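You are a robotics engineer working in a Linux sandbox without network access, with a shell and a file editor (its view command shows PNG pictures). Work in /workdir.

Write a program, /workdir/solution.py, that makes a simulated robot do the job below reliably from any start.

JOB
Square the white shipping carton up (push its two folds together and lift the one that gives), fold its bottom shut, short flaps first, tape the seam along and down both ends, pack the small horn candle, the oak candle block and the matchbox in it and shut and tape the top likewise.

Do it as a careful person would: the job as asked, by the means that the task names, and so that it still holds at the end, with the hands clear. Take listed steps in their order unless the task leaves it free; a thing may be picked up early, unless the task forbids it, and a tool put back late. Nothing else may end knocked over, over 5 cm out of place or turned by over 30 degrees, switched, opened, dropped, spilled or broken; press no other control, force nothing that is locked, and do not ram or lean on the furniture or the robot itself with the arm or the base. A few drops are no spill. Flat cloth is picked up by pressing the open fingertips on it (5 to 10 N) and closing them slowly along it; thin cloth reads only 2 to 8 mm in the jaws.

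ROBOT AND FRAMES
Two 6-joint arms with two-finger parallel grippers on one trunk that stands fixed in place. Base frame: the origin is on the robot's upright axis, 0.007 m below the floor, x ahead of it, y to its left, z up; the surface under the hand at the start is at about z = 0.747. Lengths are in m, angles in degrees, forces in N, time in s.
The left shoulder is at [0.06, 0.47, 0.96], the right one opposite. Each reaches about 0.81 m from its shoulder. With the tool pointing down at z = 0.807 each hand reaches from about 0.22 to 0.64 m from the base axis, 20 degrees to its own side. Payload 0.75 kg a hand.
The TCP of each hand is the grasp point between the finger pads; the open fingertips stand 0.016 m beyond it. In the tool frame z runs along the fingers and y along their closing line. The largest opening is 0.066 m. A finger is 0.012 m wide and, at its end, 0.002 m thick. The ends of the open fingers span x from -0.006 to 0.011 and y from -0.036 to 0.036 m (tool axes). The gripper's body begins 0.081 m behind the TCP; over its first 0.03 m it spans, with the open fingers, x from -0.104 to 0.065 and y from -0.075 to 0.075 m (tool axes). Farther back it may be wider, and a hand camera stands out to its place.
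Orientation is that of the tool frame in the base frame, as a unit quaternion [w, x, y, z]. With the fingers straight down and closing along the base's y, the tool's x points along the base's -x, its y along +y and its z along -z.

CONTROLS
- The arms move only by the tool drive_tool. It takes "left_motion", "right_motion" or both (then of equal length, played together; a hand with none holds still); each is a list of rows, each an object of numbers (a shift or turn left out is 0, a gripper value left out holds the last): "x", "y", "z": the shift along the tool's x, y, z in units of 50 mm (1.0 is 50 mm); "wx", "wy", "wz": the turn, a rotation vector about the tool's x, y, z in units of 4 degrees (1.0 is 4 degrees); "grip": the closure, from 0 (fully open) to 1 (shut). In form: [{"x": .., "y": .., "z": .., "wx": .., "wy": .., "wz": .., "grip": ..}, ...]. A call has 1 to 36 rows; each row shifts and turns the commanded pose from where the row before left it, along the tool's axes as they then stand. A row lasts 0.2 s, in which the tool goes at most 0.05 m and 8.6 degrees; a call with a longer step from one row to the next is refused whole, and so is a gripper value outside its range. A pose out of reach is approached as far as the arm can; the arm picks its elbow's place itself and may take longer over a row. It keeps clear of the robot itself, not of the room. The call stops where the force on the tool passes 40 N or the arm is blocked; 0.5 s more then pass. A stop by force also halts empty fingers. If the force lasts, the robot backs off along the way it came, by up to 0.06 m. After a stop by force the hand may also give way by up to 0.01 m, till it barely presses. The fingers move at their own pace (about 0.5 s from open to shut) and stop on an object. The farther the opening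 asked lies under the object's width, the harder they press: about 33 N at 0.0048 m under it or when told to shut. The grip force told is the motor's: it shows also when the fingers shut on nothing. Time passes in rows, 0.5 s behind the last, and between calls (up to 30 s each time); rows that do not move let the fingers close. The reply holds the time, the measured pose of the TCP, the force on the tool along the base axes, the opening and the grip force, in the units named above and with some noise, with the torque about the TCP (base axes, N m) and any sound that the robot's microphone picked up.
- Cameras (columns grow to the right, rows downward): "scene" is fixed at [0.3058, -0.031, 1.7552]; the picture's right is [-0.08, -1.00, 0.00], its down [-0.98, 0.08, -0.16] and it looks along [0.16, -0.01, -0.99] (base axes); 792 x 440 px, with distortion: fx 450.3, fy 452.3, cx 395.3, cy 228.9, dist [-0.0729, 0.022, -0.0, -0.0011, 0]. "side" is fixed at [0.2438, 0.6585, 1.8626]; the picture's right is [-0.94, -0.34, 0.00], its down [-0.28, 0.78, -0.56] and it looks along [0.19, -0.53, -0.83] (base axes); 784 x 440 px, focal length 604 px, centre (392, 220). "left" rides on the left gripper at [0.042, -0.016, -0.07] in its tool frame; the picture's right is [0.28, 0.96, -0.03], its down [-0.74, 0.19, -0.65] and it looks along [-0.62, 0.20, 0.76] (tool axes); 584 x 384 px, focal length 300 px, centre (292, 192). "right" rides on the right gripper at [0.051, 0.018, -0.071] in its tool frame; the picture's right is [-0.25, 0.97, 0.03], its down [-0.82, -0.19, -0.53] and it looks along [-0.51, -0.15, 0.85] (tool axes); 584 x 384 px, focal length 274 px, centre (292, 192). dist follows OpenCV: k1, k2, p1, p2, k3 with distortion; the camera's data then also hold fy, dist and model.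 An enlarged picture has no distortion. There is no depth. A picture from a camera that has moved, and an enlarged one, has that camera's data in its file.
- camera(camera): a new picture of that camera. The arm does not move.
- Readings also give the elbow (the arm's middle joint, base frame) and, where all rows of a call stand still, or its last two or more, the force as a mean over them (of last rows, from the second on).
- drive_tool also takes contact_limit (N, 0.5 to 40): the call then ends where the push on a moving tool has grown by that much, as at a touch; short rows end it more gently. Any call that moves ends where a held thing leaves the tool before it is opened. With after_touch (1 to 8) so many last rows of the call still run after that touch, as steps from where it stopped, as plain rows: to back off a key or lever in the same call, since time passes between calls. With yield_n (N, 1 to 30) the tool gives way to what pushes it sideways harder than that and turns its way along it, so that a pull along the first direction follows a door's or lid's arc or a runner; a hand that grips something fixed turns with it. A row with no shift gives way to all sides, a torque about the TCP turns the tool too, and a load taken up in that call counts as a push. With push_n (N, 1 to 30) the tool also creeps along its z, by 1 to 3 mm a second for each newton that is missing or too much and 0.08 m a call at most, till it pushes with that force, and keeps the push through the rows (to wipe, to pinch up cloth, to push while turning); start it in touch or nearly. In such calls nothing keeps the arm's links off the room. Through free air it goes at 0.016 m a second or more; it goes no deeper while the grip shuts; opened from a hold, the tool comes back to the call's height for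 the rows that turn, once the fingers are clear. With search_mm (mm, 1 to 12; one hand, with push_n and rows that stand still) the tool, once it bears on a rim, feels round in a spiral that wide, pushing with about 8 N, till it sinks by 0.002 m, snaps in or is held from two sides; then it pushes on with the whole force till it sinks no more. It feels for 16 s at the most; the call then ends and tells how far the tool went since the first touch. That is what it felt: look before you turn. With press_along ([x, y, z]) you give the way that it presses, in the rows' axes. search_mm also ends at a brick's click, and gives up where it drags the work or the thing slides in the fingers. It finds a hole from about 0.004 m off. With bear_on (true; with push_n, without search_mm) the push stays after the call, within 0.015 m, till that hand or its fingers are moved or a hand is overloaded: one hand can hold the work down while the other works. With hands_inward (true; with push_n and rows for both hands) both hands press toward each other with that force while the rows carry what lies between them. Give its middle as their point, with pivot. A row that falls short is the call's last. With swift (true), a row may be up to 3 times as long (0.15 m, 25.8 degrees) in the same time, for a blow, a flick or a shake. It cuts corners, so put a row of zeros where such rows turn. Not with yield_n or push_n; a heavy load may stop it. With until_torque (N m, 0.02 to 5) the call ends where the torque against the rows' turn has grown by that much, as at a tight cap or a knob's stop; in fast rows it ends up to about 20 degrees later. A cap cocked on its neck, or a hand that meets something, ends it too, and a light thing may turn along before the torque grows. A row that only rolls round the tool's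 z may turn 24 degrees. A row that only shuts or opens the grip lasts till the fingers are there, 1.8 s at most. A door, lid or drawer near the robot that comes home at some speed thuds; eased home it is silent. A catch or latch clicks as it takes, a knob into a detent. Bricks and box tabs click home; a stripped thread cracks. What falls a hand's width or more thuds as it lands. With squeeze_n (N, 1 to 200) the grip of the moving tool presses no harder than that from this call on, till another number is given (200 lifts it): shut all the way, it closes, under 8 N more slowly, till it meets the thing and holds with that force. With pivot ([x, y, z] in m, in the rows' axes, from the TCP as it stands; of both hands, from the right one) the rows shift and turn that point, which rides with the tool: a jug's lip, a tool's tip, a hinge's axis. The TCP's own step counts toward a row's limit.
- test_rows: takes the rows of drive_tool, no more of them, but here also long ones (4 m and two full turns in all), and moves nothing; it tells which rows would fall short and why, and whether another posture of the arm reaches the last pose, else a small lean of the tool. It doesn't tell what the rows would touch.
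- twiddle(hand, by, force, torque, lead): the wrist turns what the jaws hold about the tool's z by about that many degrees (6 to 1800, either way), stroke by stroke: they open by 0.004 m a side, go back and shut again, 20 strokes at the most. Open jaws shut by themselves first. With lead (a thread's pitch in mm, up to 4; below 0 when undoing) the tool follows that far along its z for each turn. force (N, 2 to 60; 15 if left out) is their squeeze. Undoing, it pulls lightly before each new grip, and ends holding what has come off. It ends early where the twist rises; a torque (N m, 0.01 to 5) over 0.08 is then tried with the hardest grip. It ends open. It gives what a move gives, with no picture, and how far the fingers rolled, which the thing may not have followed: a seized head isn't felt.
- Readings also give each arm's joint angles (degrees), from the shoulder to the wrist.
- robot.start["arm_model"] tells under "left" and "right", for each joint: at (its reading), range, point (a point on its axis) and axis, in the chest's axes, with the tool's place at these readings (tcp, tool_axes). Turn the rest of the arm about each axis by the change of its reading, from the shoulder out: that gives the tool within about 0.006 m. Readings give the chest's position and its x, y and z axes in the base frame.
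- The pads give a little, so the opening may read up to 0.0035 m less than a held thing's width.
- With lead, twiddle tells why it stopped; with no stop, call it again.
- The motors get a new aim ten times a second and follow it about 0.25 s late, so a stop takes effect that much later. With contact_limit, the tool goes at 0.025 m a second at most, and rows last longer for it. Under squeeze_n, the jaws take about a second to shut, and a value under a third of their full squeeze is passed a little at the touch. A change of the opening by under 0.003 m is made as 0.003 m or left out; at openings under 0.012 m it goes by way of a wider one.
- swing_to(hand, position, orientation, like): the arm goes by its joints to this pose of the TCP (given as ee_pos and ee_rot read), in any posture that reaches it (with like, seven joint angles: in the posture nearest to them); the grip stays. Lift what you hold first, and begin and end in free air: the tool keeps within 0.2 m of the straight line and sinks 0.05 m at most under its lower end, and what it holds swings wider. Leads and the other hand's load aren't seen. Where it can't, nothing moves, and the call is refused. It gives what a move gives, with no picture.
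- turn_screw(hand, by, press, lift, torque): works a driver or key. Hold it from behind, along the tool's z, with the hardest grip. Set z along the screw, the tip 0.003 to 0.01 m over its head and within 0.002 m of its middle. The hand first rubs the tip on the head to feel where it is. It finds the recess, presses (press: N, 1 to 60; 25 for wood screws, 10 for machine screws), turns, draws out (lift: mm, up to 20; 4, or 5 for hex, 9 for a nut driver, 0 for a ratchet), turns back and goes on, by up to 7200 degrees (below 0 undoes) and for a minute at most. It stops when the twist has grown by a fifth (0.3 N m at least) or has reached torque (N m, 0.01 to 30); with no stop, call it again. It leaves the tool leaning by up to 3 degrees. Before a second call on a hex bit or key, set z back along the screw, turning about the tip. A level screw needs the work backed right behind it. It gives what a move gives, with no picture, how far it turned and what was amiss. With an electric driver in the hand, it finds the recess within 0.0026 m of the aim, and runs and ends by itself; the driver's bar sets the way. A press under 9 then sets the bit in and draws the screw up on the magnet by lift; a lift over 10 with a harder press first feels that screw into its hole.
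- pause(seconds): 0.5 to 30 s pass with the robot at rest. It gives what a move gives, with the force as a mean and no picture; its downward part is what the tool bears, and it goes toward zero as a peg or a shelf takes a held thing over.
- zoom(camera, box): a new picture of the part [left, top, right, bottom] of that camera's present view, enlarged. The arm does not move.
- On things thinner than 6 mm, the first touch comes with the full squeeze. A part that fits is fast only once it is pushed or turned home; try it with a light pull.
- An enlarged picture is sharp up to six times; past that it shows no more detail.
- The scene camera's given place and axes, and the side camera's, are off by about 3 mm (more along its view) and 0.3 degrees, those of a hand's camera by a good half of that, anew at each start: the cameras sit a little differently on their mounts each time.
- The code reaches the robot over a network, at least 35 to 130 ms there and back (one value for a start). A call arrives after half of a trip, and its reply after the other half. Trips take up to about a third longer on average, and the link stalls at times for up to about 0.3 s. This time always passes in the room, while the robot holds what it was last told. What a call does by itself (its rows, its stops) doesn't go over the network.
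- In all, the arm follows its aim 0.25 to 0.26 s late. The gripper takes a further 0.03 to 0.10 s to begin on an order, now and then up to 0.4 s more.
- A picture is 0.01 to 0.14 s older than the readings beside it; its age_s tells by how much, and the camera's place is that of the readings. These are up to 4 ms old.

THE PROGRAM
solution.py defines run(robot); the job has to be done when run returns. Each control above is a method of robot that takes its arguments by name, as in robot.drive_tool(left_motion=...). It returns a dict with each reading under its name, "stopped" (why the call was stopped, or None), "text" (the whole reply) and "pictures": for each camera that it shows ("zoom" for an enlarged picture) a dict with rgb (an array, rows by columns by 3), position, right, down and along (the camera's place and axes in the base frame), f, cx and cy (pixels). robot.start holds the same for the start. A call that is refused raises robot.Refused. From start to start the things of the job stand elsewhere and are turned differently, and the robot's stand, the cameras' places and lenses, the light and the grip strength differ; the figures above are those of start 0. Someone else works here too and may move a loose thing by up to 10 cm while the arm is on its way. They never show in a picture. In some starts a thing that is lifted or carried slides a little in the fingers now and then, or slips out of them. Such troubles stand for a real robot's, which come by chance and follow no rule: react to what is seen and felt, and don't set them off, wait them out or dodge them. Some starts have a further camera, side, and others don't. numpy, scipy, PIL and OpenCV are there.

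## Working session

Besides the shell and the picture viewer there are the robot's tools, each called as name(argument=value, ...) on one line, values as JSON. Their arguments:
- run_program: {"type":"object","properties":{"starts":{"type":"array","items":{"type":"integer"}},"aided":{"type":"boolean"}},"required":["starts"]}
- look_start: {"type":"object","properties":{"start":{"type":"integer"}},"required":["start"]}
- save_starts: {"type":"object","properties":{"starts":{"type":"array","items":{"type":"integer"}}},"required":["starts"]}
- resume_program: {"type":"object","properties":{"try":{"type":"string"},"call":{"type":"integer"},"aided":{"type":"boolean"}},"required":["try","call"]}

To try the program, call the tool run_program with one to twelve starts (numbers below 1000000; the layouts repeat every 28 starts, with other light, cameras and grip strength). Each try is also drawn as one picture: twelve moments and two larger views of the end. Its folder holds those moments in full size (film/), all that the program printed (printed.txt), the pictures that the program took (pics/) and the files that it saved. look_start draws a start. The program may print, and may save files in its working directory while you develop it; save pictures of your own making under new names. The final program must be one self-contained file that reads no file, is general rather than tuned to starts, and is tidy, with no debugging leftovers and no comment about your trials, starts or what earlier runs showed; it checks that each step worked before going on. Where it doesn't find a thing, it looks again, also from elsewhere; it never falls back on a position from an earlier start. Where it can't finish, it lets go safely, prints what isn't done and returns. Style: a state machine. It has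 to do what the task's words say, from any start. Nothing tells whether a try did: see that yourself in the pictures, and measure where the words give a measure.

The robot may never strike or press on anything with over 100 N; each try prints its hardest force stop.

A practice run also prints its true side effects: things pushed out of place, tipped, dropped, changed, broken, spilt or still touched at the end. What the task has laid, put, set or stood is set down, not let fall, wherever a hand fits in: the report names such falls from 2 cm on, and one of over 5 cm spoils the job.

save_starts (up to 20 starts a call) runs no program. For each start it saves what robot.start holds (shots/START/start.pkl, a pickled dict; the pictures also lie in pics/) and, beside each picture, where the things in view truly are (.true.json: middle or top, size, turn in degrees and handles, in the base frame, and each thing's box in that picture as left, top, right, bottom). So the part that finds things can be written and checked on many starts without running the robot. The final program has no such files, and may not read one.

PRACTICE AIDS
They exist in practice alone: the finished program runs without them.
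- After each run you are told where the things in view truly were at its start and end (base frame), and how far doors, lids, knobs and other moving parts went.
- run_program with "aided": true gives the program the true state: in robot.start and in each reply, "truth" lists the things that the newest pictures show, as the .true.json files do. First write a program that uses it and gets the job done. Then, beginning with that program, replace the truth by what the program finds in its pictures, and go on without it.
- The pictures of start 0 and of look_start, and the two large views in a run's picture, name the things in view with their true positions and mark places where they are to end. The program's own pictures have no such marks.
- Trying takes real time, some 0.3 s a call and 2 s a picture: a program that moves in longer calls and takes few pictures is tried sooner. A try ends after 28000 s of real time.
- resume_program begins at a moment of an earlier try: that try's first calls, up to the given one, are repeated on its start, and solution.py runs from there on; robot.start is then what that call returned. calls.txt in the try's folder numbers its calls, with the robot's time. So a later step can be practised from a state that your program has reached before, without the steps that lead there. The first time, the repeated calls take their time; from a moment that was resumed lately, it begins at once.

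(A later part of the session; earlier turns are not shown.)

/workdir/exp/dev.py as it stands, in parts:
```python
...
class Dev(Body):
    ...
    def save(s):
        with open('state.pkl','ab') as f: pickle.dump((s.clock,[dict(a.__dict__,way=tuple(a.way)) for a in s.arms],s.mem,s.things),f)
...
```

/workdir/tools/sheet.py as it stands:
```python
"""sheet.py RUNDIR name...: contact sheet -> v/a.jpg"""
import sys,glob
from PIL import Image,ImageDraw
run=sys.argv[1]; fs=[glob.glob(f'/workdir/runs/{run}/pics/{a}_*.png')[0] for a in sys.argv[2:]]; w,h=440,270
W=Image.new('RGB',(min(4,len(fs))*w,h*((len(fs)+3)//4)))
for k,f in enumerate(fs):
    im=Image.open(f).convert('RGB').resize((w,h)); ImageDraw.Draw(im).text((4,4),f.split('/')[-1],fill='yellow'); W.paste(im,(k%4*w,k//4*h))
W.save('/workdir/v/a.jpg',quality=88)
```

View /workdir/v/b.jpg

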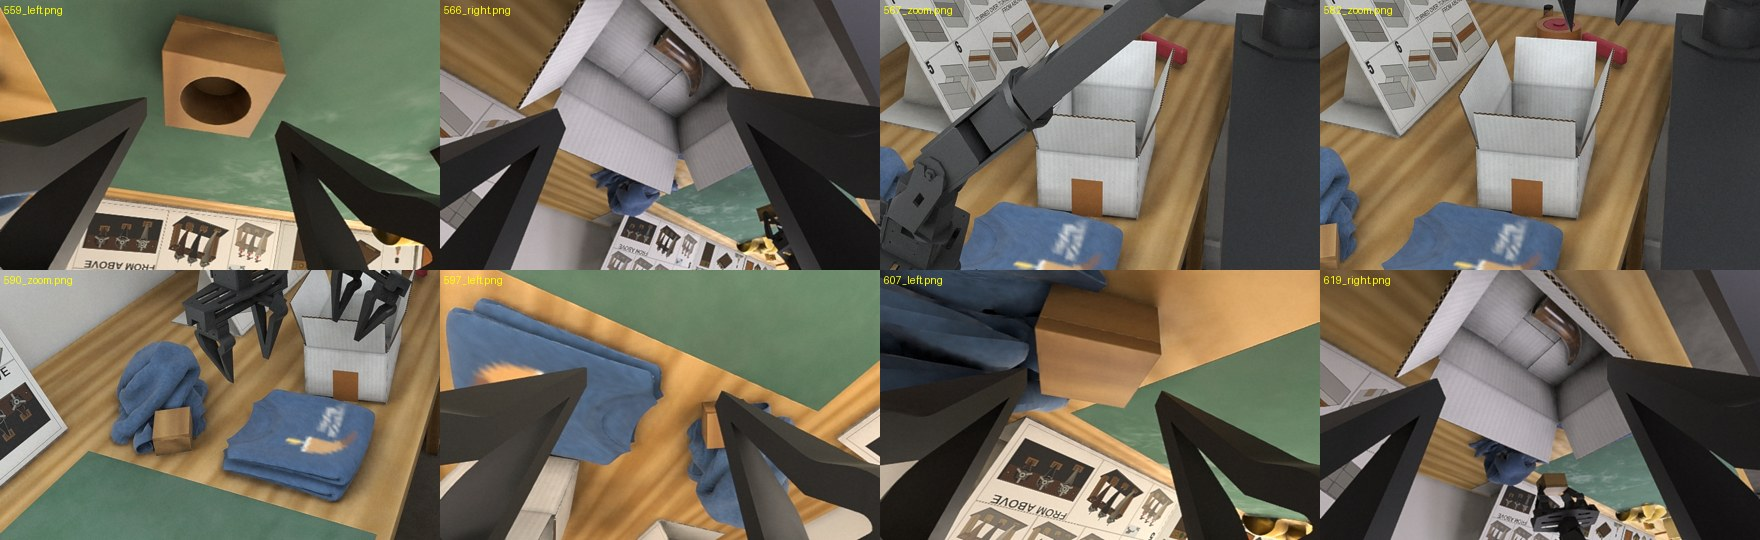

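```bash
cd /workdir && python3 tools/sheet.py 099_start366 704 710 775 781 848 854 355 361
```

```text
(no output)
```

View /workdir/v/a.jpg

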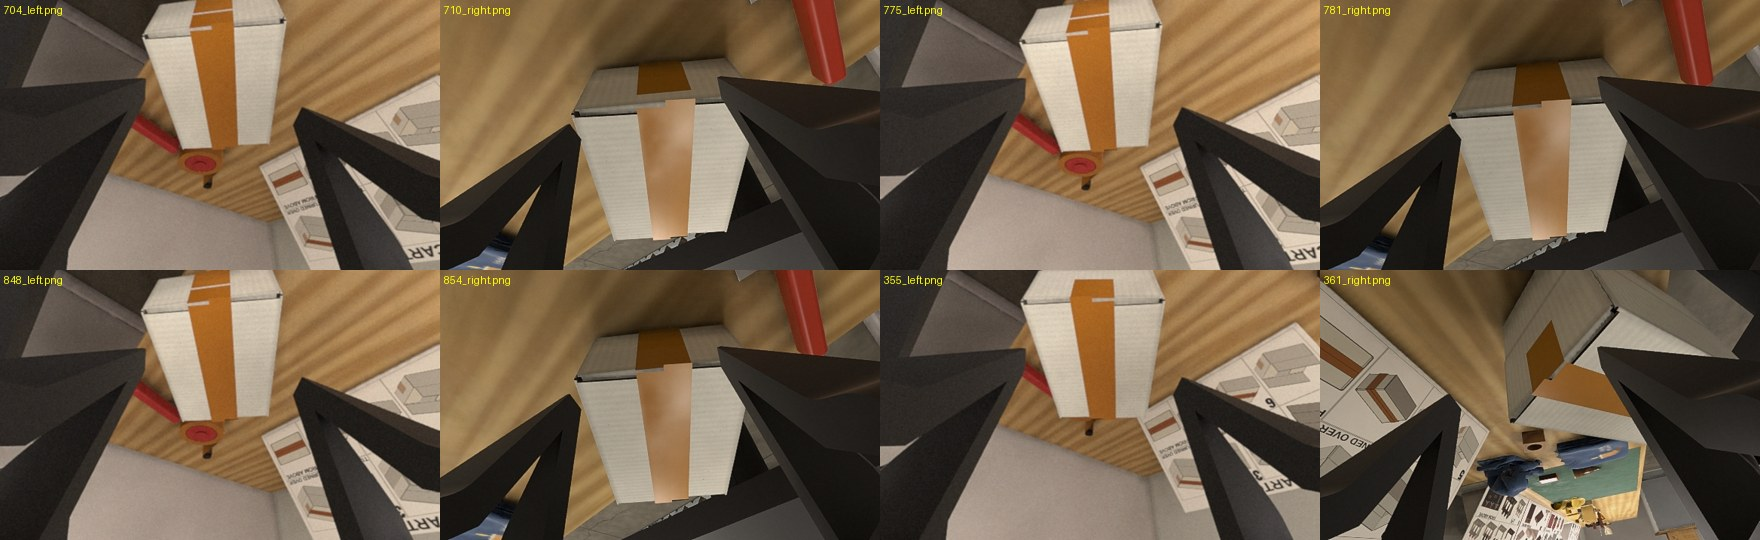

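run_program(starts=[371,372,373,374,376,379,419])

```text
start 371: the program ran to its end; ended at 1181 s after 672 calls; force stops 0; side effects: none; picture: runs/100_start371/film.png
truly, at the start (base frame, m): white shipping carton middle [0.357, -0.092, 0.741], turned -64.0 degrees; small horn candle middle [0.308, 0.14, 0.752], turned 108.0 degrees; white shipping carton inside top [0.316, -0.112, 0.817], turned -64.0 degrees; oak candle block middle [0.453, 0.166, 0.758], turned 56.0 degrees; matchbox middle [0.598, 0.111, 0.75], turned 83.0 degrees; white shipping carton left bottom flap middle [0.265, -0.098, 0.747], turned to 0.0 degrees (shut 90.0, open 0.0); white shipping carton front bottom flap middle [0.277, -0.131, 0.741], turned to 0.0 degrees (shut 90.0, open 0.0); white shipping carton left wall middle [0.341, -0.061, 0.747], turned to 2.0 degrees (shut 90.0, open 0.0); white shipping carton back bottom flap middle [0.342, -0.266, 0.75], turned to 0.0 degrees (shut 90.0, open 0.0); white shipping carton left top flap middle [0.418, -0.024, 0.747], turned to 0.0 degrees (shut 90.0, open 0.0); white shipping carton back wall middle [0.422, -0.227, 0.75], turned to 178.0 degrees (shut 90.0, open 0.0); white shipping carton front top flap middle [0.436, -0.054, 0.741], turned to 0.0 degrees (shut 90.0, open 0.0); white shipping carton back top flap middle [0.502, -0.189, 0.75], turned to 0.0 degrees (shut 90.0, open 0.0); folded blue t-shirt middle [0.388, 0.341, 0.77], turned -91.0 degrees; folded blue t-shirt middle [0.398, 0.345, 0.749], turned -94.0 degrees
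truly, at the end (base frame, m): white shipping carton middle [0.455, -0.031, 0.791], turned -41.0 degrees; small horn candle middle [0.375, -0.091, 0.757], turned 48.0 degrees; white shipping carton inside top [0.405, -0.089, 0.747], turned -41.0 degrees; oak candle block middle [0.417, -0.057, 0.763], turned -39.0 degrees; matchbox middle [0.476, -0.101, 0.757], turned 140.0 degrees; folded blue t-shirt middle [0.388, 0.341, 0.77], turned -91.0 degrees; red tape gun middle [0.422, -0.442, 0.768], turned -26.0 degrees; folded blue t-shirt middle [0.398, 0.345, 0.749], turned -94.0 degrees; white shipping carton right top flap middle [0.462, -0.141, 0.838], turned to 90.2 degrees (shut 90.0, open 0.0); white shipping carton back top flap middle [0.385, -0.123, 0.842], turned to 90.3 degrees (shut 90.0, open 0.0); white shipping carton back wall middle [0.36, -0.151, 0.791], turned to 92.6 degrees (shut 90.0, open 0.0); white shipping carton right wall middle [0.492, -0.164, 0.791], turned to 87.4 degrees (shut 90.0, open 0.0); blue t-shirt middle [0.664, 0.32, 0.771], its own corners (two of the hem, then the upper outer ends) [[0.744, 0.321, 0.74], [0.671, 0.316, 0.74], [0.619, 0.42, 0.74], [0.716, 0.241, 0.74]], the middle of its top edge [0.582, 0.346, 0.744], 20% lying open; white shipping carton front top flap middle [0.43, -0.06, 0.842], turned to 90.3 degrees (shut 90.0, open 0.0); white shipping carton back bottom flap middle [0.385, -0.123, 0.741], turned to 90.0 degrees (shut 90.0, open 0.0); white shipping carton left top flap middle [0.353, -0.042, 0.838], turned to 90.3 degrees (shut 90.0, open 0.0)
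truly, parts that move: white shipping carton left bottom flap turns from 90 (shut) to 0 (open) degrees: 0 at the start, -0.3 to 148.4 on the way, 89.7 at the end; white shipping carton front bottom flap turns from 90 (shut) to 0 (open) degrees: 0 at the start, -0.6 to 90.3 on the way, 90 at the end; white shipping carton left wall turns from 90 (shut) to 0 (open) degrees: 2 at the start, 2 to 135 on the way, 87.4 at the end; white shipping carton back bottom flap turns from 90 (shut) to 0 (open) degrees: 0 at the start, -7.5 to 90.3 on the way, 90 at the end; white shipping carton left top flap turns from 90 (shut) to 0 (open) degrees: 0 at the start, -43.6 to 148.5 on the way, 90.3 at the end; white shipping carton back wall turns from 90 (shut) to 0 (open) degrees: 178 at the start, 45 to 178 on the way, 92.6 at the end; white shipping carton front top flap turns from 90 (shut) to 0 (open) degrees: 0 at the start, -40.2 to 90.3 on the way, 90.3 at the end; white shipping carton back top flap turns from 90 (shut) to 0 (open) degrees: 0 at the start, -41.8 to 90.3 on the way, 90.3 at the end
The carton is packed, shut and taped.

start 372: the program ran to its end; ended at 1263 s after 729 calls; force stops 0; side effects: none; picture: runs/100_start372/film.png
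truly, at the start (base frame, m): white shipping carton middle [0.45, -0.018, 0.737], turned -100.0 degrees; small horn candle middle [0.33, 0.202, 0.748], turned 118.0 degrees; white shipping carton inside top [0.406, -0.01, 0.814], turned -100.0 degrees; oak candle block middle [0.478, 0.188, 0.753], turned -82.0 degrees; matchbox middle [0.685, 0.206, 0.746], turned 58.0 degrees; white shipping carton back bottom flap middle [0.336, -0.15, 0.746], turned to 0.0 degrees (shut 90.0, open 0.0); white shipping carton back wall middle [0.424, -0.166, 0.746], turned to 178.0 degrees (shut 90.0, open 0.0); white shipping carton front bottom flap middle [0.363, -0.003, 0.737], turned to 0.0 degrees (shut 90.0, open 0.0); white shipping carton left bottom flap middle [0.373, 0.031, 0.743], turned to 0.0 degrees (shut 90.0, open 0.0); white shipping carton left wall middle [0.456, 0.016, 0.743], turned to 2.0 degrees (shut 90.0, open 0.0); white shipping carton back top flap middle [0.511, -0.182, 0.746], turned to 0.0 degrees (shut 90.0, open 0.0); folded blue t-shirt middle [0.4, 0.404, 0.766], turned -88.0 degrees; white shipping carton front top flap middle [0.538, -0.034, 0.737], turned to 0.0 degrees (shut 90.0, open 0.0); white shipping carton left top flap middle [0.54, 0.001, 0.743], turned to 0.0 degrees (shut 90.0, open 0.0); folded blue t-shirt middle [0.41, 0.408, 0.745], turned -90.0 degrees; red tape gun middle [0.442, -0.39, 0.764], turned 54.0 degrees
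truly, at the end (base frame, m): white shipping carton middle [0.446, -0.029, 0.787], turned -40.0 degrees; small horn candle middle [0.366, -0.092, 0.759], turned 47.0 degrees; white shipping carton inside top [0.397, -0.088, 0.743], turned -40.0 degrees; oak candle block middle [0.416, -0.053, 0.756], turned -127.0 degrees; matchbox middle [0.473, -0.103, 0.753], turned -38.0 degrees; folded blue t-shirt middle [0.4, 0.404, 0.766], turned -88.0 degrees; red tape gun middle [0.44, -0.389, 0.764], turned 55.0 degrees; folded blue t-shirt middle [0.41, 0.408, 0.745], turned -90.0 degrees; white shipping carton right top flap middle [0.456, -0.139, 0.834], turned to 90.7 degrees (shut 90.0, open 0.0); white shipping carton back top flap middle [0.378, -0.122, 0.838], turned to 90.3 degrees (shut 90.0, open 0.0); white shipping carton back wall middle [0.353, -0.151, 0.787], turned to 92.6 degrees (shut 90.0, open 0.0); white shipping carton right wall middle [0.486, -0.162, 0.787], turned to 87.4 degrees (shut 90.0, open 0.0); blue t-shirt middle [0.677, 0.4, 0.767], its own corners (two of the hem, then the upper outer ends) [[0.756, 0.406, 0.737], [0.684, 0.396, 0.736], [0.626, 0.497, 0.736], [0.734, 0.324, 0.736]], the middle of its top edge [0.593, 0.421, 0.74], 20% lying open; white shipping carton front top flap middle [0.422, -0.058, 0.838], turned to 90.3 degrees (shut 90.0, open 0.0); white shipping carton back bottom flap middle [0.378, -0.122, 0.737], turned to 90.0 degrees (shut 90.0, open 0.0); white shipping carton left top flap middle [0.344, -0.042, 0.834], turned to 90.2 degrees (shut 90.0, open 0.0)
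truly, parts that move: white shipping carton back bottom flap turns from 90 (shut) to 0 (open) degrees: 0 at the start, -6.9 to 90.3 on the way, 90 at the end; white shipping carton back wall turns from 90 (shut) to 0 (open) degrees: 178 at the start, 45 to 178 on the way, 92.6 at the end; white shipping carton front bottom flap turns from 90 (shut) to 0 (open) degrees: 0 at the start, -0.3 to 90.3 on the way, 90 at the end; white shipping carton left bottom flap turns from 90 (shut) to 0 (open) degrees: 0 at the start, -1.4 to 148.4 on the way, 89.7 at the end; white shipping carton left wall turns from 90 (shut) to 0 (open) degrees: 2 at the start, 2 to 135 on the way, 87.4 at the end; white shipping carton back top flap turns from 90 (shut) to 0 (open) degrees: 0 at the start, -38.8 to 90.4 on the way, 90.3 at the end; white shipping carton front top flap turns from 90 (shut) to 0 (open) degrees: 0 at the start, -39.5 to 90.3 on the way, 90.3 at the end; white shipping carton left top flap turns from 90 (shut) to 0 (open) degrees: 0 at the start, -40.7 to 147.3 on the way, 90.2 at the end
clear: the matchbox is not in the jaws
The carton is packed, shut and taped.

start 373: the program ran to its end; ended at 1151 s after 670 calls; force stops 0; side effects: none; picture: runs/100_start373/film.png
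truly, at the start (base frame, m): white shipping carton middle [0.458, -0.079, 0.733], turned -102.0 degrees; small horn candle middle [0.353, 0.104, 0.745], turned 84.0 degrees; white shipping carton inside top [0.414, -0.07, 0.81], turned -102.0 degrees; oak candle block middle [0.477, 0.131, 0.751], turned -123.0 degrees; matchbox middle [0.627, 0.124, 0.743], turned 179.0 degrees; white shipping carton back wall middle [0.427, -0.226, 0.743], turned to 178.0 degrees (shut 90.0, open 0.0); white shipping carton back bottom flap middle [0.34, -0.207, 0.743], turned to 0.0 degrees (shut 90.0, open 0.0); white shipping carton back top flap middle [0.514, -0.244, 0.743], turned to 0.0 degrees (shut 90.0, open 0.0); white shipping carton front bottom flap middle [0.371, -0.061, 0.733], turned to 0.0 degrees (shut 90.0, open 0.0); white shipping carton left wall middle [0.465, -0.045, 0.74], turned to 2.0 degrees (shut 90.0, open 0.0); white shipping carton front top flap middle [0.544, -0.097, 0.733], turned to 0.0 degrees (shut 90.0, open 0.0); white shipping carton left bottom flap middle [0.382, -0.027, 0.74], turned to 0.0 degrees (shut 90.0, open 0.0); white shipping carton left top flap middle [0.548, -0.062, 0.74], turned to 0.0 degrees (shut 90.0, open 0.0); folded blue t-shirt middle [0.437, 0.318, 0.763], turned -93.0 degrees; red tape gun middle [0.433, -0.446, 0.761], turned -27.0 degrees; folded blue t-shirt middle [0.447, 0.321, 0.742], turned -95.0 degrees
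truly, at the end (base frame, m): white shipping carton middle [0.452, -0.027, 0.784], turned -41.0 degrees; small horn candle middle [0.371, -0.088, 0.75], turned 53.0 degrees; white shipping carton inside top [0.402, -0.085, 0.739], turned -41.0 degrees; oak candle block middle [0.414, -0.054, 0.756], turned -130.0 degrees; matchbox middle [0.477, -0.099, 0.75], turned 141.0 degrees; red tape gun middle [0.432, -0.452, 0.761], turned -31.0 degrees; folded blue t-shirt middle [0.437, 0.318, 0.763], turned -93.0 degrees; folded blue t-shirt middle [0.447, 0.321, 0.742], turned -95.0 degrees; white shipping carton right top flap middle [0.459, -0.137, 0.831], turned to 90.5 degrees (shut 90.0, open 0.0); white shipping carton back top flap middle [0.381, -0.118, 0.835], turned to 90.3 degrees (shut 90.0, open 0.0); white shipping carton right wall middle [0.489, -0.161, 0.784], turned to 87.4 degrees (shut 90.0, open 0.0); white shipping carton back wall middle [0.356, -0.147, 0.784], turned to 92.6 degrees (shut 90.0, open 0.0); white shipping carton front top flap middle [0.427, -0.056, 0.835], turned to 90.3 degrees (shut 90.0, open 0.0); white shipping carton back bottom flap middle [0.381, -0.118, 0.733], turned to 90.0 degrees (shut 90.0, open 0.0); white shipping carton left top flap middle [0.35, -0.038, 0.831], turned to 90.2 degrees (shut 90.0, open 0.0); blue t-shirt middle [0.712, 0.288, 0.763], its own corners (two of the hem, then the upper outer ends) [[0.792, 0.287, 0.733], [0.719, 0.284, 0.733], [0.67, 0.39, 0.733], [0.762, 0.208, 0.733]], the middle of its top edge [0.631, 0.317, 0.737], 20% lying open
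truly, parts that move: white shipping carton back wall turns from 90 (shut) to 0 (open) degrees: 178 at the start, 45 to 178 on the way, 92.6 at the end; white shipping carton back bottom flap turns from 90 (shut) to 0 (open) degrees: 0 at the start, -7.7 to 90.3 on the way, 90 at the end; white shipping carton back top flap turns from 90 (shut) to 0 (open) degrees: 0 at the start, -42.6 to 90.3 on the way, 90.3 at the end; white shipping carton front bottom flap turns from 90 (shut) to 0 (open) degrees: 0 at the start, -0.8 to 90.3 on the way, 90 at the end; white shipping carton left wall turns from 90 (shut) to 0 (open) degrees: 2 at the start, 2 to 135 on the way, 87.4 at the end; white shipping carton front top flap turns from 90 (shut) to 0 (open) degrees: 0 at the start, -41.6 to 90.3 on the way, 90.3 at the end; white shipping carton left bottom flap turns from 90 (shut) to 0 (open) degrees: 0 at the start, -0.1 to 147.4 on the way, 89.7 at the end; white shipping carton left top flap turns from 90 (shut) to 0 (open) degrees: 0 at the start, -48.6 to 147.6 on the way, 90.2 at the end
The carton is packed, shut and taped.

start 374: the program ran to its end; ended at 1221 s after 675 calls; force stops 0; side effects: none; picture: runs/100_start374/film.png
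truly, at the start (base frame, m): white shipping carton middle [0.529, -0.157, 0.744], turned -86.0 degrees; small horn candle middle [0.352, 0.102, 0.756], turned 83.0 degrees; white shipping carton inside top [0.485, -0.161, 0.82], turned -86.0 degrees; oak candle block middle [0.482, 0.048, 0.759], turned -77.0 degrees; matchbox middle [0.575, 0.112, 0.753], turned 56.0 degrees; folded blue t-shirt middle [0.382, 0.287, 0.773], turned -83.0 degrees; folded blue t-shirt middle [0.391, 0.292, 0.752], turned -86.0 degrees; white shipping carton left bottom flap middle [0.442, -0.129, 0.75], turned to 0.0 degrees (shut 90.0, open 0.0); white shipping carton back bottom flap middle [0.452, -0.313, 0.753], turned to 0.0 degrees (shut 90.0, open 0.0); white shipping carton front bottom flap middle [0.441, -0.164, 0.744], turned to 0.0 degrees (shut 90.0, open 0.0); white shipping carton left wall middle [0.527, -0.122, 0.75], turned to 2.0 degrees (shut 90.0, open 0.0); blue t-shirt middle [0.658, 0.304, 0.774], its own corners (two of the hem, then the upper outer ends) [[0.737, 0.317, 0.743], [0.666, 0.301, 0.743], [0.6, 0.398, 0.743], [0.72, 0.233, 0.743]], the middle of its top edge [0.573, 0.319, 0.747], 20% lying open; white shipping carton back wall middle [0.541, -0.306, 0.753], turned to 178.0 degrees (shut 90.0, open 0.0); white shipping carton left top flap middle [0.611, -0.115, 0.75], turned to 0.0 degrees (shut 90.0, open 0.0); white shipping carton front top flap middle [0.618, -0.15, 0.744], turned to 0.0 degrees (shut 90.0, open 0.0); red tape gun middle [0.496, -0.499, 0.771], turned 17.0 degrees
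truly, at the end (base frame, m): white shipping carton middle [0.449, -0.028, 0.794], turned -40.0 degrees; small horn candle middle [0.366, -0.088, 0.761], turned 50.0 degrees; white shipping carton inside top [0.399, -0.087, 0.75], turned -40.0 degrees; oak candle block middle [0.416, -0.053, 0.764], turned -128.0 degrees; matchbox middle [0.478, -0.102, 0.76], turned -39.0 degrees; folded blue t-shirt middle [0.382, 0.287, 0.773], turned -83.0 degrees; folded blue t-shirt middle [0.391, 0.292, 0.752], turned -86.0 degrees; red tape gun middle [0.499, -0.501, 0.771], turned 16.0 degrees; white shipping carton right top flap middle [0.457, -0.138, 0.841], turned to 90.2 degrees (shut 90.0, open 0.0); white shipping carton back top flap middle [0.379, -0.12, 0.845], turned to 90.2 degrees (shut 90.0, open 0.0); white shipping carton back wall middle [0.354, -0.149, 0.794], turned to 92.5 degrees (shut 90.0, open 0.0); white shipping carton right wall middle [0.487, -0.161, 0.794], turned to 87.4 degrees (shut 90.0, open 0.0); blue t-shirt middle [0.658, 0.304, 0.774], its own corners (two of the hem, then the upper outer ends) [[0.737, 0.317, 0.743], [0.666, 0.301, 0.743], [0.6, 0.398, 0.743], [0.72, 0.233, 0.743]], the middle of its top edge [0.573, 0.319, 0.747], 20% lying open; white shipping carton front top flap middle [0.424, -0.057, 0.845], turned to 90.3 degrees (shut 90.0, open 0.0); white shipping carton back bottom flap middle [0.379, -0.12, 0.744], turned to 90.0 degrees (shut 90.0, open 0.0); white shipping carton left top flap middle [0.346, -0.04, 0.841], turned to 90.4 degrees (shut 90.0, open 0.0)
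truly, parts that move: white shipping carton left bottom flap turns from 90 (shut) to 0 (open) degrees: 0 at the start, -1.3 to 149 on the way, 89.7 at the end; white shipping carton back bottom flap turns from 90 (shut) to 0 (open) degrees: 0 at the start, -7.4 to 90.3 on the way, 90 at the end; white shipping carton front bottom flap turns from 90 (shut) to 0 (open) degrees: 0 at the start, -1.4 to 90.3 on the way, 90 at the end; white shipping carton left wall turns from 90 (shut) to 0 (open) degrees: 2 at the start, 2 to 135 on the way, 87.4 at the end; white shipping carton back wall turns from 90 (shut) to 0 (open) degrees: 178 at the start, 45 to 178 on the way, 92.5 at the end; white shipping carton left top flap turns from 90 (shut) to 0 (open) degrees: 0 at the start, -42.7 to 148.9 on the way, 90.4 at the end; white shipping carton front top flap turns from 90 (shut) to 0 (open) degrees: 0 at the start, -41.2 to 90.4 on the way, 90.3 at the end; white shipping carton back top flap turns from 90 (shut) to 0 (open) degrees: 0 at the start, -42.1 to 90.3 on the way, 90.2 at the end
The carton is packed, shut and taped.

start 376: the program ran to its end; ended at 1322 s after 725 calls; force stops 0; side effects: none; picture: runs/100_start376/film.png
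truly, at the start (base frame, m): white shipping carton middle [0.34, -0.157, 0.737], turned -99.0 degrees; small horn candle middle [0.397, 0.062, 0.748], turned 84.0 degrees; white shipping carton inside top [0.296, -0.15, 0.813], turned -99.0 degrees; oak candle block middle [0.538, -0.135, 0.752], turned 125.0 degrees; matchbox middle [0.559, 0.068, 0.746], turned -149.0 degrees; folded blue t-shirt middle [0.382, 0.256, 0.766], turned -90.0 degrees; white shipping carton back wall middle [0.316, -0.305, 0.746], turned to 178.0 degrees (shut 90.0, open 0.0); folded blue t-shirt middle [0.392, 0.26, 0.745], turned -93.0 degrees; white shipping carton back top flap middle [0.404, -0.319, 0.746], turned to 0.0 degrees (shut 90.0, open 0.0); white shipping carton back bottom flap middle [0.228, -0.291, 0.746], turned to 0.0 degrees (shut 90.0, open 0.0); white shipping carton left wall middle [0.346, -0.122, 0.743], turned to 2.0 degrees (shut 90.0, open 0.0); white shipping carton left bottom flap middle [0.262, -0.109, 0.743], turned to 0.0 degrees (shut 90.0, open 0.0); white shipping carton front top flap middle [0.428, -0.171, 0.737], turned to 0.0 degrees (shut 90.0, open 0.0); white shipping carton left top flap middle [0.43, -0.136, 0.743], turned to 0.0 degrees (shut 90.0, open 0.0); white shipping carton front bottom flap middle [0.252, -0.143, 0.737], turned to 0.0 degrees (shut 90.0, open 0.0); red tape gun middle [0.415, -0.524, 0.764], turned 44.0 degrees
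truly, at the end (base frame, m): white shipping carton middle [0.441, -0.028, 0.787], turned -40.0 degrees; small horn candle middle [0.359, -0.092, 0.753], turned 49.0 degrees; white shipping carton inside top [0.392, -0.086, 0.743], turned -40.0 degrees; oak candle block middle [0.403, -0.05, 0.757], turned 52.0 degrees; matchbox middle [0.465, -0.1, 0.753], turned 139.0 degrees; red tape gun middle [0.415, -0.525, 0.764], turned 41.0 degrees; folded blue t-shirt middle [0.382, 0.256, 0.766], turned -90.0 degrees; folded blue t-shirt middle [0.392, 0.26, 0.745], turned -93.0 degrees; white shipping carton right top flap middle [0.449, -0.137, 0.834], turned to 90.1 degrees (shut 90.0, open 0.0); white shipping carton back top flap middle [0.372, -0.12, 0.838], turned to 90.3 degrees (shut 90.0, open 0.0); white shipping carton back wall middle [0.347, -0.149, 0.787], turned to 92.5 degrees (shut 90.0, open 0.0); white shipping carton right wall middle [0.48, -0.161, 0.787], turned to 87.5 degrees (shut 90.0, open 0.0); white shipping carton front top flap middle [0.417, -0.057, 0.838], turned to 90.3 degrees (shut 90.0, open 0.0); white shipping carton back bottom flap middle [0.372, -0.12, 0.737], turned to 90.0 degrees (shut 90.0, open 0.0); blue t-shirt middle [0.659, 0.24, 0.766], its own corners (two of the hem, then the upper outer ends) [[0.738, 0.243, 0.736], [0.666, 0.236, 0.736], [0.612, 0.34, 0.736], [0.712, 0.162, 0.736]], the middle of its top edge [0.576, 0.265, 0.74], 20% lying open; white shipping carton left top flap middle [0.339, -0.04, 0.834], turned to 90.2 degrees (shut 90.0, open 0.0)
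truly, parts that move: white shipping carton back wall turns from 90 (shut) to 0 (open) degrees: 178 at the start, 45 to 178 on the way, 92.5 at the end; white shipping carton back top flap turns from 90 (shut) to 0 (open) degrees: 0 at the start, -42.4 to 90.3 on the way, 90.3 at the end; white shipping carton back bottom flap turns from 90 (shut) to 0 (open) degrees: 0 at the start, -7.8 to 90.3 on the way, 90 at the end; white shipping carton left wall turns from 90 (shut) to 0 (open) degrees: 2 at the start, 2 to 135 on the way, 87.5 at the end; white shipping carton left bottom flap turns from 90 (shut) to 0 (open) degrees: 0 at the start, -0.9 to 148.5 on the way, 89.7 at the end; white shipping carton front top flap turns from 90 (shut) to 0 (open) degrees: 0 at the start, -42.5 to 90.3 on the way, 90.3 at the end; white shipping carton left top flap turns from 90 (shut) to 0 (open) degrees: 0 at the start, -43.9 to 149 on the way, 90.2 at the end; white shipping carton front bottom flap turns from 90 (shut) to 0 (open) degrees: 0 at the start, -1 to 90.3 on the way, 90 at the end
pack: stopped in row 6 (left hand): the held thing left the tool; the commanded pose is now the measured one
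The carton is packed, shut and taped.

start 379: the program ran to its end; ended at 1304 s after 718 calls; force stops 0; side effects: none; picture: runs/100_start379/film.png
truly, at the start (base frame, m): white shipping carton middle [0.377, -0.145, 0.737], turned -72.0 degrees; small horn candle middle [0.292, 0.064, 0.749], turned 108.0 degrees; white shipping carton inside top [0.335, -0.158, 0.814], turned -72.0 degrees; oak candle block middle [0.48, 0.049, 0.754], turned 35.0 degrees; matchbox middle [0.583, -0.096, 0.747], turned 109.0 degrees; folded blue t-shirt middle [0.376, 0.254, 0.767], turned -90.0 degrees; folded blue t-shirt middle [0.386, 0.258, 0.746], turned -92.0 degrees; white shipping carton left bottom flap middle [0.286, -0.137, 0.744], turned to 0.0 degrees (shut 90.0, open 0.0); white shipping carton front bottom flap middle [0.293, -0.172, 0.737], turned to 0.0 degrees (shut 90.0, open 0.0); white shipping carton left wall middle [0.367, -0.111, 0.744], turned to 2.0 degrees (shut 90.0, open 0.0); white shipping carton left top flap middle [0.448, -0.086, 0.744], turned to 0.0 degrees (shut 90.0, open 0.0); white shipping carton back bottom flap middle [0.338, -0.315, 0.746], turned to 0.0 degrees (shut 90.0, open 0.0); white shipping carton back wall middle [0.423, -0.288, 0.746], turned to 178.0 degrees (shut 90.0, open 0.0); white shipping carton front top flap middle [0.462, -0.118, 0.737], turned to 0.0 degrees (shut 90.0, open 0.0); white shipping carton right bottom flap middle [0.352, -0.347, 0.74], turned to -0.0 degrees (shut 90.0, open 0.0); white shipping carton right wall middle [0.434, -0.321, 0.74], turned to 2.0 degrees (shut 90.0, open 0.0)
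truly, at the end (base frame, m): white shipping carton middle [0.458, -0.025, 0.788], turned -42.0 degrees; small horn candle middle [0.372, -0.082, 0.755], turned 56.0 degrees; oak candle block middle [0.422, -0.051, 0.76], turned -40.0 degrees; matchbox middle [0.479, -0.095, 0.754], turned -41.0 degrees; folded blue t-shirt middle [0.376, 0.254, 0.767], turned -90.0 degrees; red tape gun middle [0.49, -0.542, 0.765], turned 43.0 degrees; folded blue t-shirt middle [0.386, 0.258, 0.746], turned -92.0 degrees; white shipping carton right top flap middle [0.464, -0.135, 0.834], turned to 90.5 degrees (shut 90.0, open 0.0); white shipping carton back top flap middle [0.386, -0.116, 0.838], turned to 90.3 degrees (shut 90.0, open 0.0); white shipping carton right wall middle [0.493, -0.159, 0.788], turned to 87.4 degrees (shut 90.0, open 0.0); white shipping carton back wall middle [0.361, -0.145, 0.788], turned to 92.6 degrees (shut 90.0, open 0.0); blue t-shirt middle [0.653, 0.239, 0.765], its own corners (two of the hem, then the upper outer ends) [[0.732, 0.243, 0.737], [0.66, 0.236, 0.737], [0.606, 0.338, 0.737], [0.706, 0.162, 0.737]], the middle of its top edge [0.57, 0.264, 0.741], 20% lying open; white shipping carton right bottom flap middle [0.464, -0.135, 0.741], turned to 89.7 degrees (shut 90.0, open 0.0); white shipping carton front top flap middle [0.433, -0.054, 0.838], turned to 90.3 degrees (shut 90.0, open 0.0); white shipping carton back bottom flap middle [0.386, -0.116, 0.737], turned to 90.0 degrees (shut 90.0, open 0.0); white shipping carton left top flap middle [0.355, -0.035, 0.835], turned to 90.0 degrees (shut 90.0, open 0.0)
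truly, parts that move: white shipping carton left bottom flap turns from 90 (shut) to 0 (open) degrees: 0 at the start, -0.3 to 148.6 on the way, 89.7 at the end; white shipping carton front bottom flap turns from 90 (shut) to 0 (open) degrees: 0 at the start, 0 to 90.3 on the way, 90 at the end; white shipping carton left wall turns from 90 (shut) to 0 (open) degrees: 2 at the start, 2 to 135 on the way, 87.4 at the end; white shipping carton left top flap turns from 90 (shut) to 0 (open) degrees: 0 at the start, -43.1 to 143.9 on the way, 90 at the end; white shipping carton back bottom flap turns from 90 (shut) to 0 (open) degrees: 0 at the start, -7.5 to 90.3 on the way, 90 at the end; white shipping carton back wall turns from 90 (shut) to 0 (open) degrees: 178 at the start, 45 to 178 on the way, 92.6 at the end; white shipping carton front top flap turns from 90 (shut) to 0 (open) degrees: 0 at the start, -41.8 to 90.4 on the way, 90.3 at the end; white shipping carton right bottom flap turns from 90 (shut) to 0 (open) degrees: -0 at the start, -0.7 to 147.4 on the way, 89.7 at the end
The carton is packed, shut and taped.

start 419: the program ran to its end; ended at 1327 s after 750 calls; force stops 0; side effects: none; picture: runs/100_start419/film.png
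truly, at the start (base frame, m): small horn candle middle [0.335, -0.006, 0.759], turned 93.0 degrees; white shipping carton inside top [0.467, -0.196, 0.824], turned -104.0 degrees; oak candle block middle [0.512, -0.02, 0.764], turned 62.0 degrees; matchbox middle [0.618, -0.061, 0.756], turned 133.0 degrees; white shipping carton back wall middle [0.475, -0.352, 0.756], turned to 178.0 degrees (shut 90.0, open 0.0); white shipping carton back bottom flap middle [0.388, -0.331, 0.756], turned to 0.0 degrees (shut 90.0, open 0.0); white shipping carton right bottom flap middle [0.384, -0.366, 0.75], turned to -0.0 degrees (shut 90.0, open 0.0); white shipping carton back top flap middle [0.561, -0.373, 0.756], turned to 0.0 degrees (shut 90.0, open 0.0); red tape gun middle [0.366, -0.597, 0.774], turned 32.0 degrees; white shipping carton front bottom flap middle [0.424, -0.185, 0.747], turned to -0.0 degrees (shut 90.0, open 0.0); white shipping carton left wall middle [0.518, -0.172, 0.753], turned to 2.0 degrees (shut 90.0, open 0.0); white shipping carton left bottom flap middle [0.436, -0.152, 0.753], turned to 0.0 degrees (shut 90.0, open 0.0); white shipping carton front top flap middle [0.596, -0.227, 0.747], turned to -0.0 degrees (shut 90.0, open 0.0); white shipping carton left top flap middle [0.601, -0.192, 0.753], turned to 0.0 degrees (shut 90.0, open 0.0); carton leaflet middle [0.782, -0.217, 0.878], turned -99.0 degrees
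truly, at the end (base frame, m): white shipping carton middle [0.455, -0.028, 0.798], turned -40.0 degrees; small horn candle middle [0.374, -0.086, 0.764], turned 45.0 degrees; white shipping carton inside top [0.405, -0.087, 0.753], turned -40.0 degrees; oak candle block middle [0.42, -0.057, 0.77], turned -128.0 degrees; matchbox middle [0.478, -0.098, 0.763], turned 141.0 degrees; red tape gun middle [0.367, -0.597, 0.774], turned 31.0 degrees; white shipping carton right top flap middle [0.463, -0.138, 0.843], turned to 91.4 degrees (shut 90.0, open 0.0); folded blue t-shirt middle [0.408, 0.186, 0.776], turned -96.0 degrees; white shipping carton back top flap middle [0.385, -0.12, 0.848], turned to 90.3 degrees (shut 90.0, open 0.0); folded blue t-shirt middle [0.419, 0.189, 0.755], turned -98.0 degrees; white shipping carton back wall middle [0.361, -0.149, 0.798], turned to 92.6 degrees (shut 90.0, open 0.0); white shipping carton right wall middle [0.493, -0.161, 0.798], turned to 87.4 degrees (shut 90.0, open 0.0); white shipping carton front top flap middle [0.43, -0.057, 0.848], turned to 90.3 degrees (shut 90.0, open 0.0); white shipping carton back bottom flap middle [0.385, -0.12, 0.747], turned to 90.0 degrees (shut 90.0, open 0.0); white shipping carton left top flap middle [0.353, -0.04, 0.844], turned to 90.5 degrees (shut 90.0, open 0.0); white shipping carton front bottom flap middle [0.43, -0.057, 0.747], turned to 90.0 degrees (shut 90.0, open 0.0)
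truly, parts that move: white shipping carton back wall turns from 90 (shut) to 0 (open) degrees: 178 at the start, 45 to 178 on the way, 92.6 at the end; white shipping carton back bottom flap turns from 90 (shut) to 0 (open) degrees: 0 at the start, -7.4 to 90.3 on the way, 90 at the end; white shipping carton right bottom flap turns from 90 (shut) to 0 (open) degrees: -0 at the start, -0.7 to 148.5 on the way, 89.7 at the end; white shipping carton back top flap turns from 90 (shut) to 0 (open) degrees: 0 at the start, -42.9 to 90.4 on the way, 90.3 at the end; white shipping carton front bottom flap turns from 90 (shut) to 0 (open) degrees: -0 at the start, -4.5 to 90.3 on the way, 90 at the end; white shipping carton left wall turns from 90 (shut) to 0 (open) degrees: 2 at the start, 2 to 135 on the way, 87.4 at the end; white shipping carton left bottom flap turns from 90 (shut) to 0 (open) degrees: 0 at the start, -5.6 to 148.5 on the way, 89.7 at the end; white shipping carton front top flap turns from 90 (shut) to 0 (open) degrees: -0 at the start, -42.1 to 90.3 on the way, 90.3 at the end
The carton is packed, shut and taped.
```

```bash
cd /workdir && python3 tools/tapes2.py 100 && ls runs/100_start372/pics | grep png | sort -n | awk -F_ '$1>60 && $1<190' | tr '\n' ' ' | sed 's/.png//g'; echo; ls runs/100_start376/pics | grep png | sort -n | awk -F_ '$1>490 && $1<640' | tr '\n' ' ' | sed 's/.png//g'
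```

```text
062_left 066_left 071_left 075_left 076_zoom 077_zoom 082_left 084_zoom 085_zoom 100_left 101_zoom 102_zoom 107_left 108_zoom 109_zoom 125_left 126_zoom 127_zoom 130_left 131_zoom 132_zoom 140_left 141_right 142_zoom 143_zoom 147_left 148_zoom 149_zoom 152_left 153_zoom 154_zoom 170_right 171_left 172_zoom 173_zoom 177_left 178_right 179_zoom 180_zoom 183_left 187_left 
498_right 499_left 500_zoom 501_zoom 506_left 507_right 508_zoom 509_zoom 522_right 523_left 524_zoom 525_zoom 528_left 532_left 540_right 541_zoom 542_zoom 552_left 557_left 566_right 567_zoom 568_zoom 578_left 582_left 596_right 598_left 599_zoom 600_zoom 603_left 606_left 609_left 612_left 616_left 625_right 626_zoom 627_zoom 
```

View /workdir/v/a.jpg

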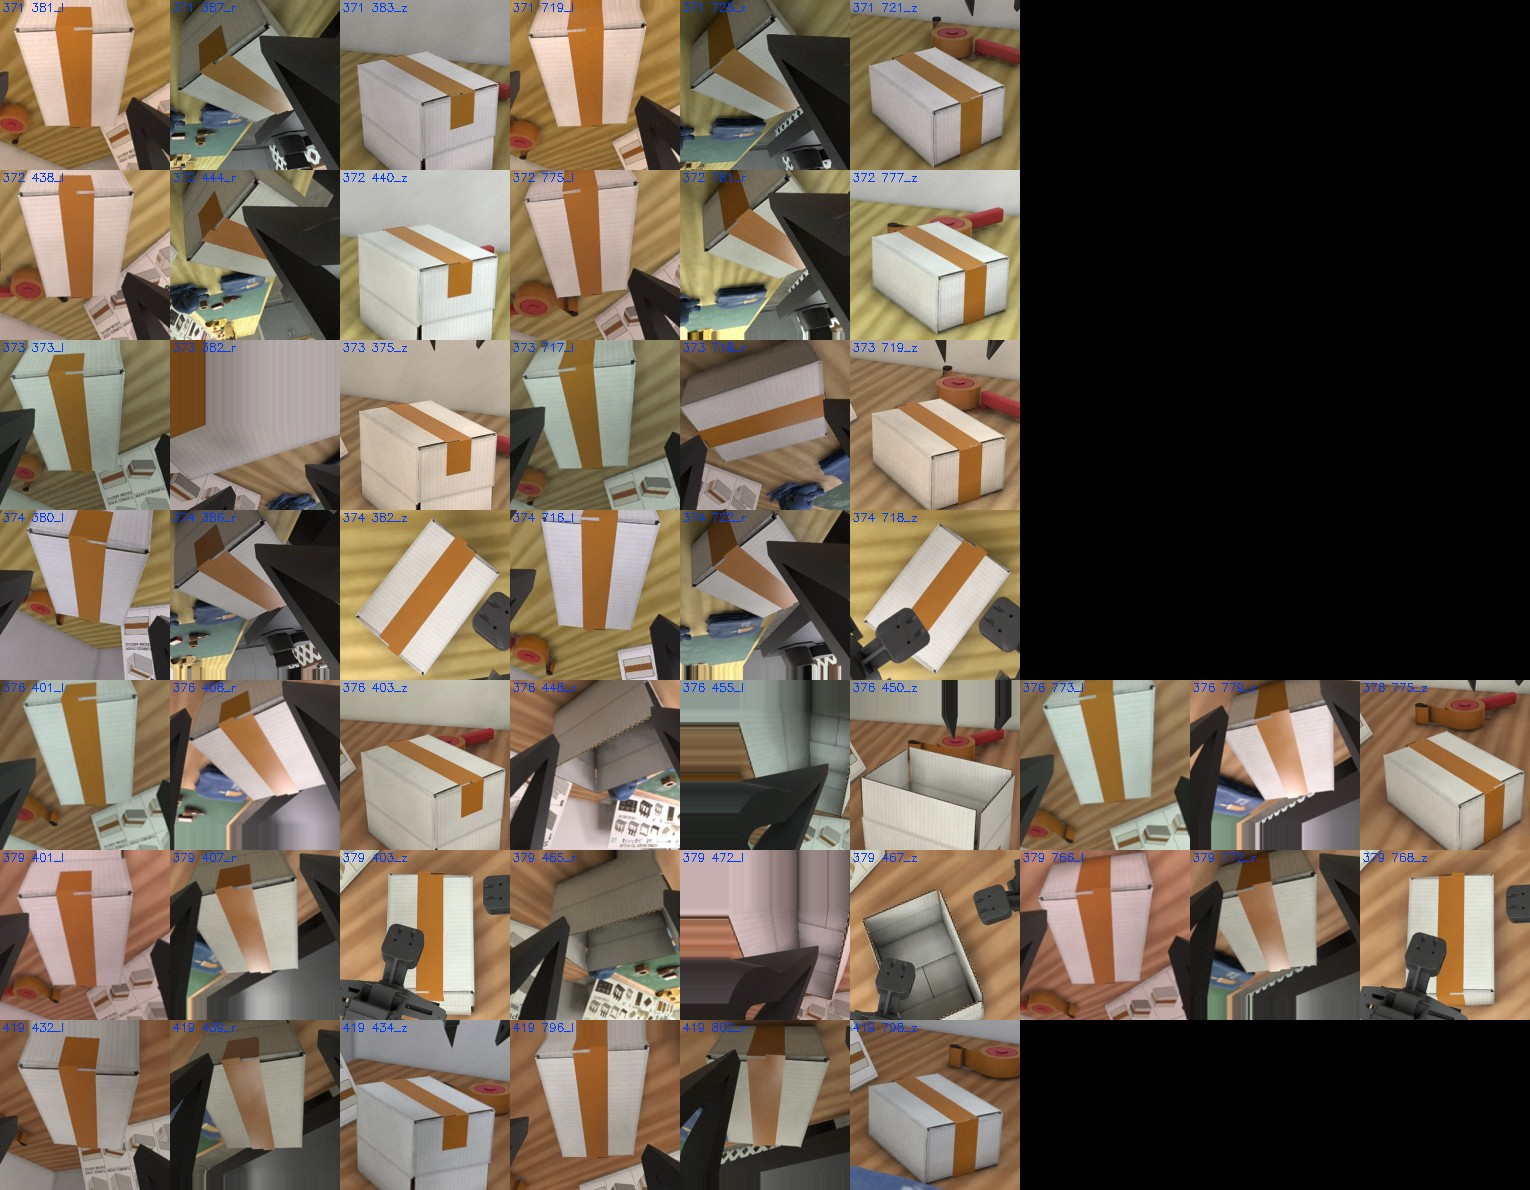

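```bash
cd /workdir && python3 - <<'E'
import glob
from PIL import Image,ImageDraw
L=[('100_start372',a) for a in '130 140 147 152'.split()]+[('100_start376',a) for a in '582 603 612 616'.split()]+[('100_start373',a) for a in '376 720 719 375'.split()]
fs=[glob.glob(f'/workdir/runs/{r}/pics/{a}_*.png')[0] for r,a in L]; w,h=440,270
W=Image.new('RGB',(4*w,3*h))
for k,f in enumerate(fs):
    im=Image.open(f).convert('RGB').resize((w,h)); ImageDraw.Draw(im).text((4,4),f.split('/')[-3]+' '+f.split('/')[-1],fill='yellow'); W.paste(im,(k%4*w,k//4*h))
W.save('/workdir/v/b.jpg',quality=88)
E
for r in runs/097_* runs/098_* runs/099_* runs/100_*; do cmp solution.py $r/solution.py; done; echo compared; cat runs/09[789]_*/printed.txt runs/100_*/printed.txt | sort | uniq -c
```

```text
compared
     28 The carton is packed, shut and taped.
      1 clear: the matchbox is not in the jaws
      1 pack: stopped in row 6 (left hand): the held thing left the tool; the commanded pose is now the measured one
      1 pack: stopped in row 9 (left hand): the held thing left the tool; the commanded pose is now the measured one
      3 tape: the tape does not take
```

View /workdir/v/b.jpg

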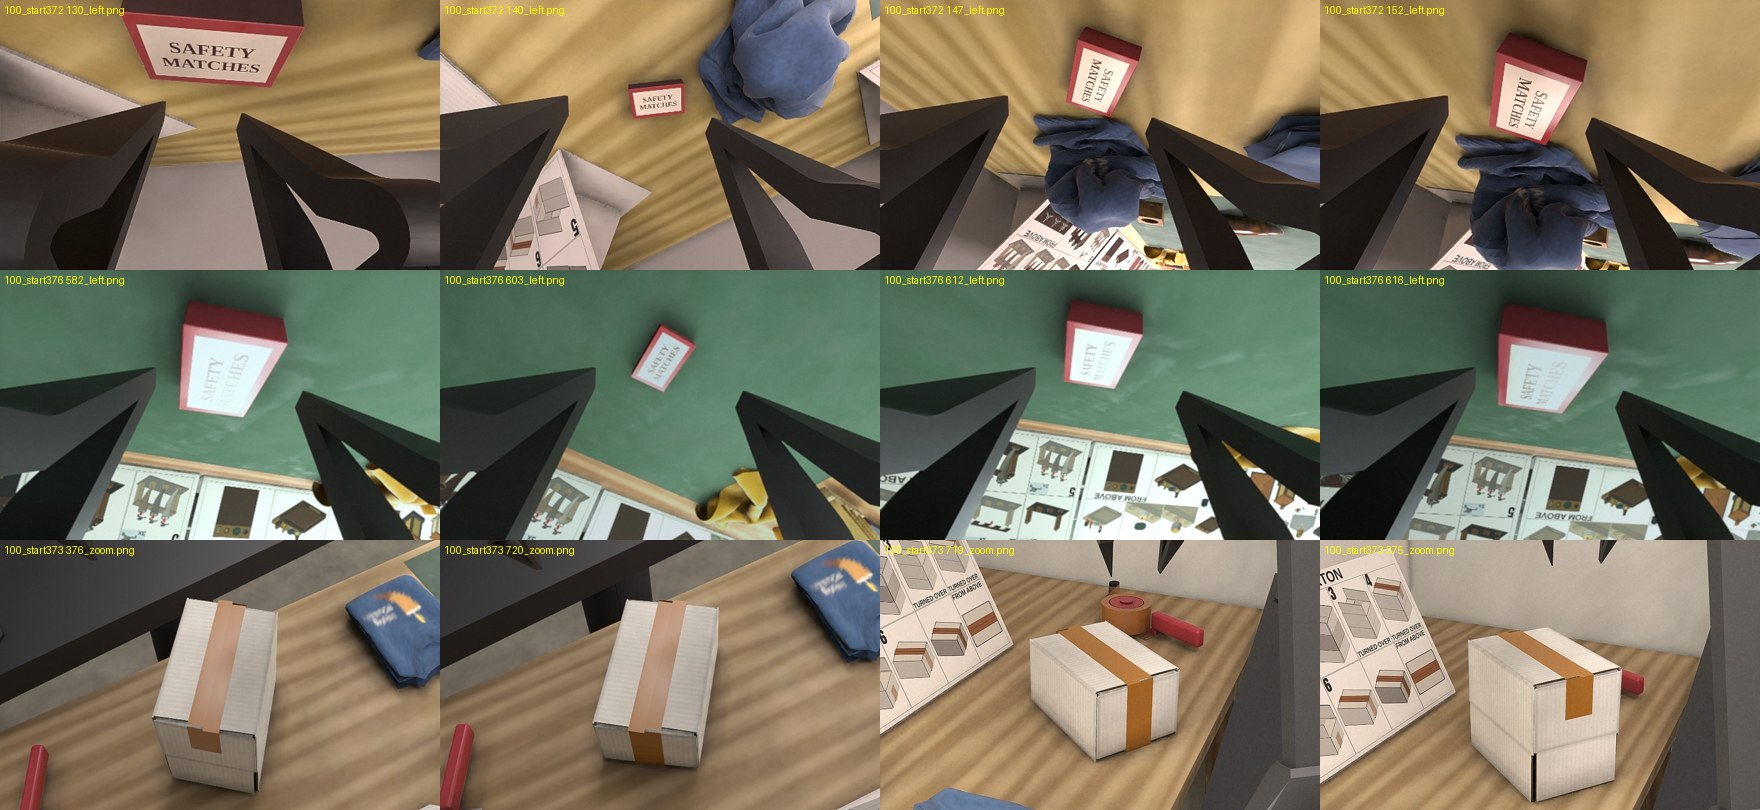

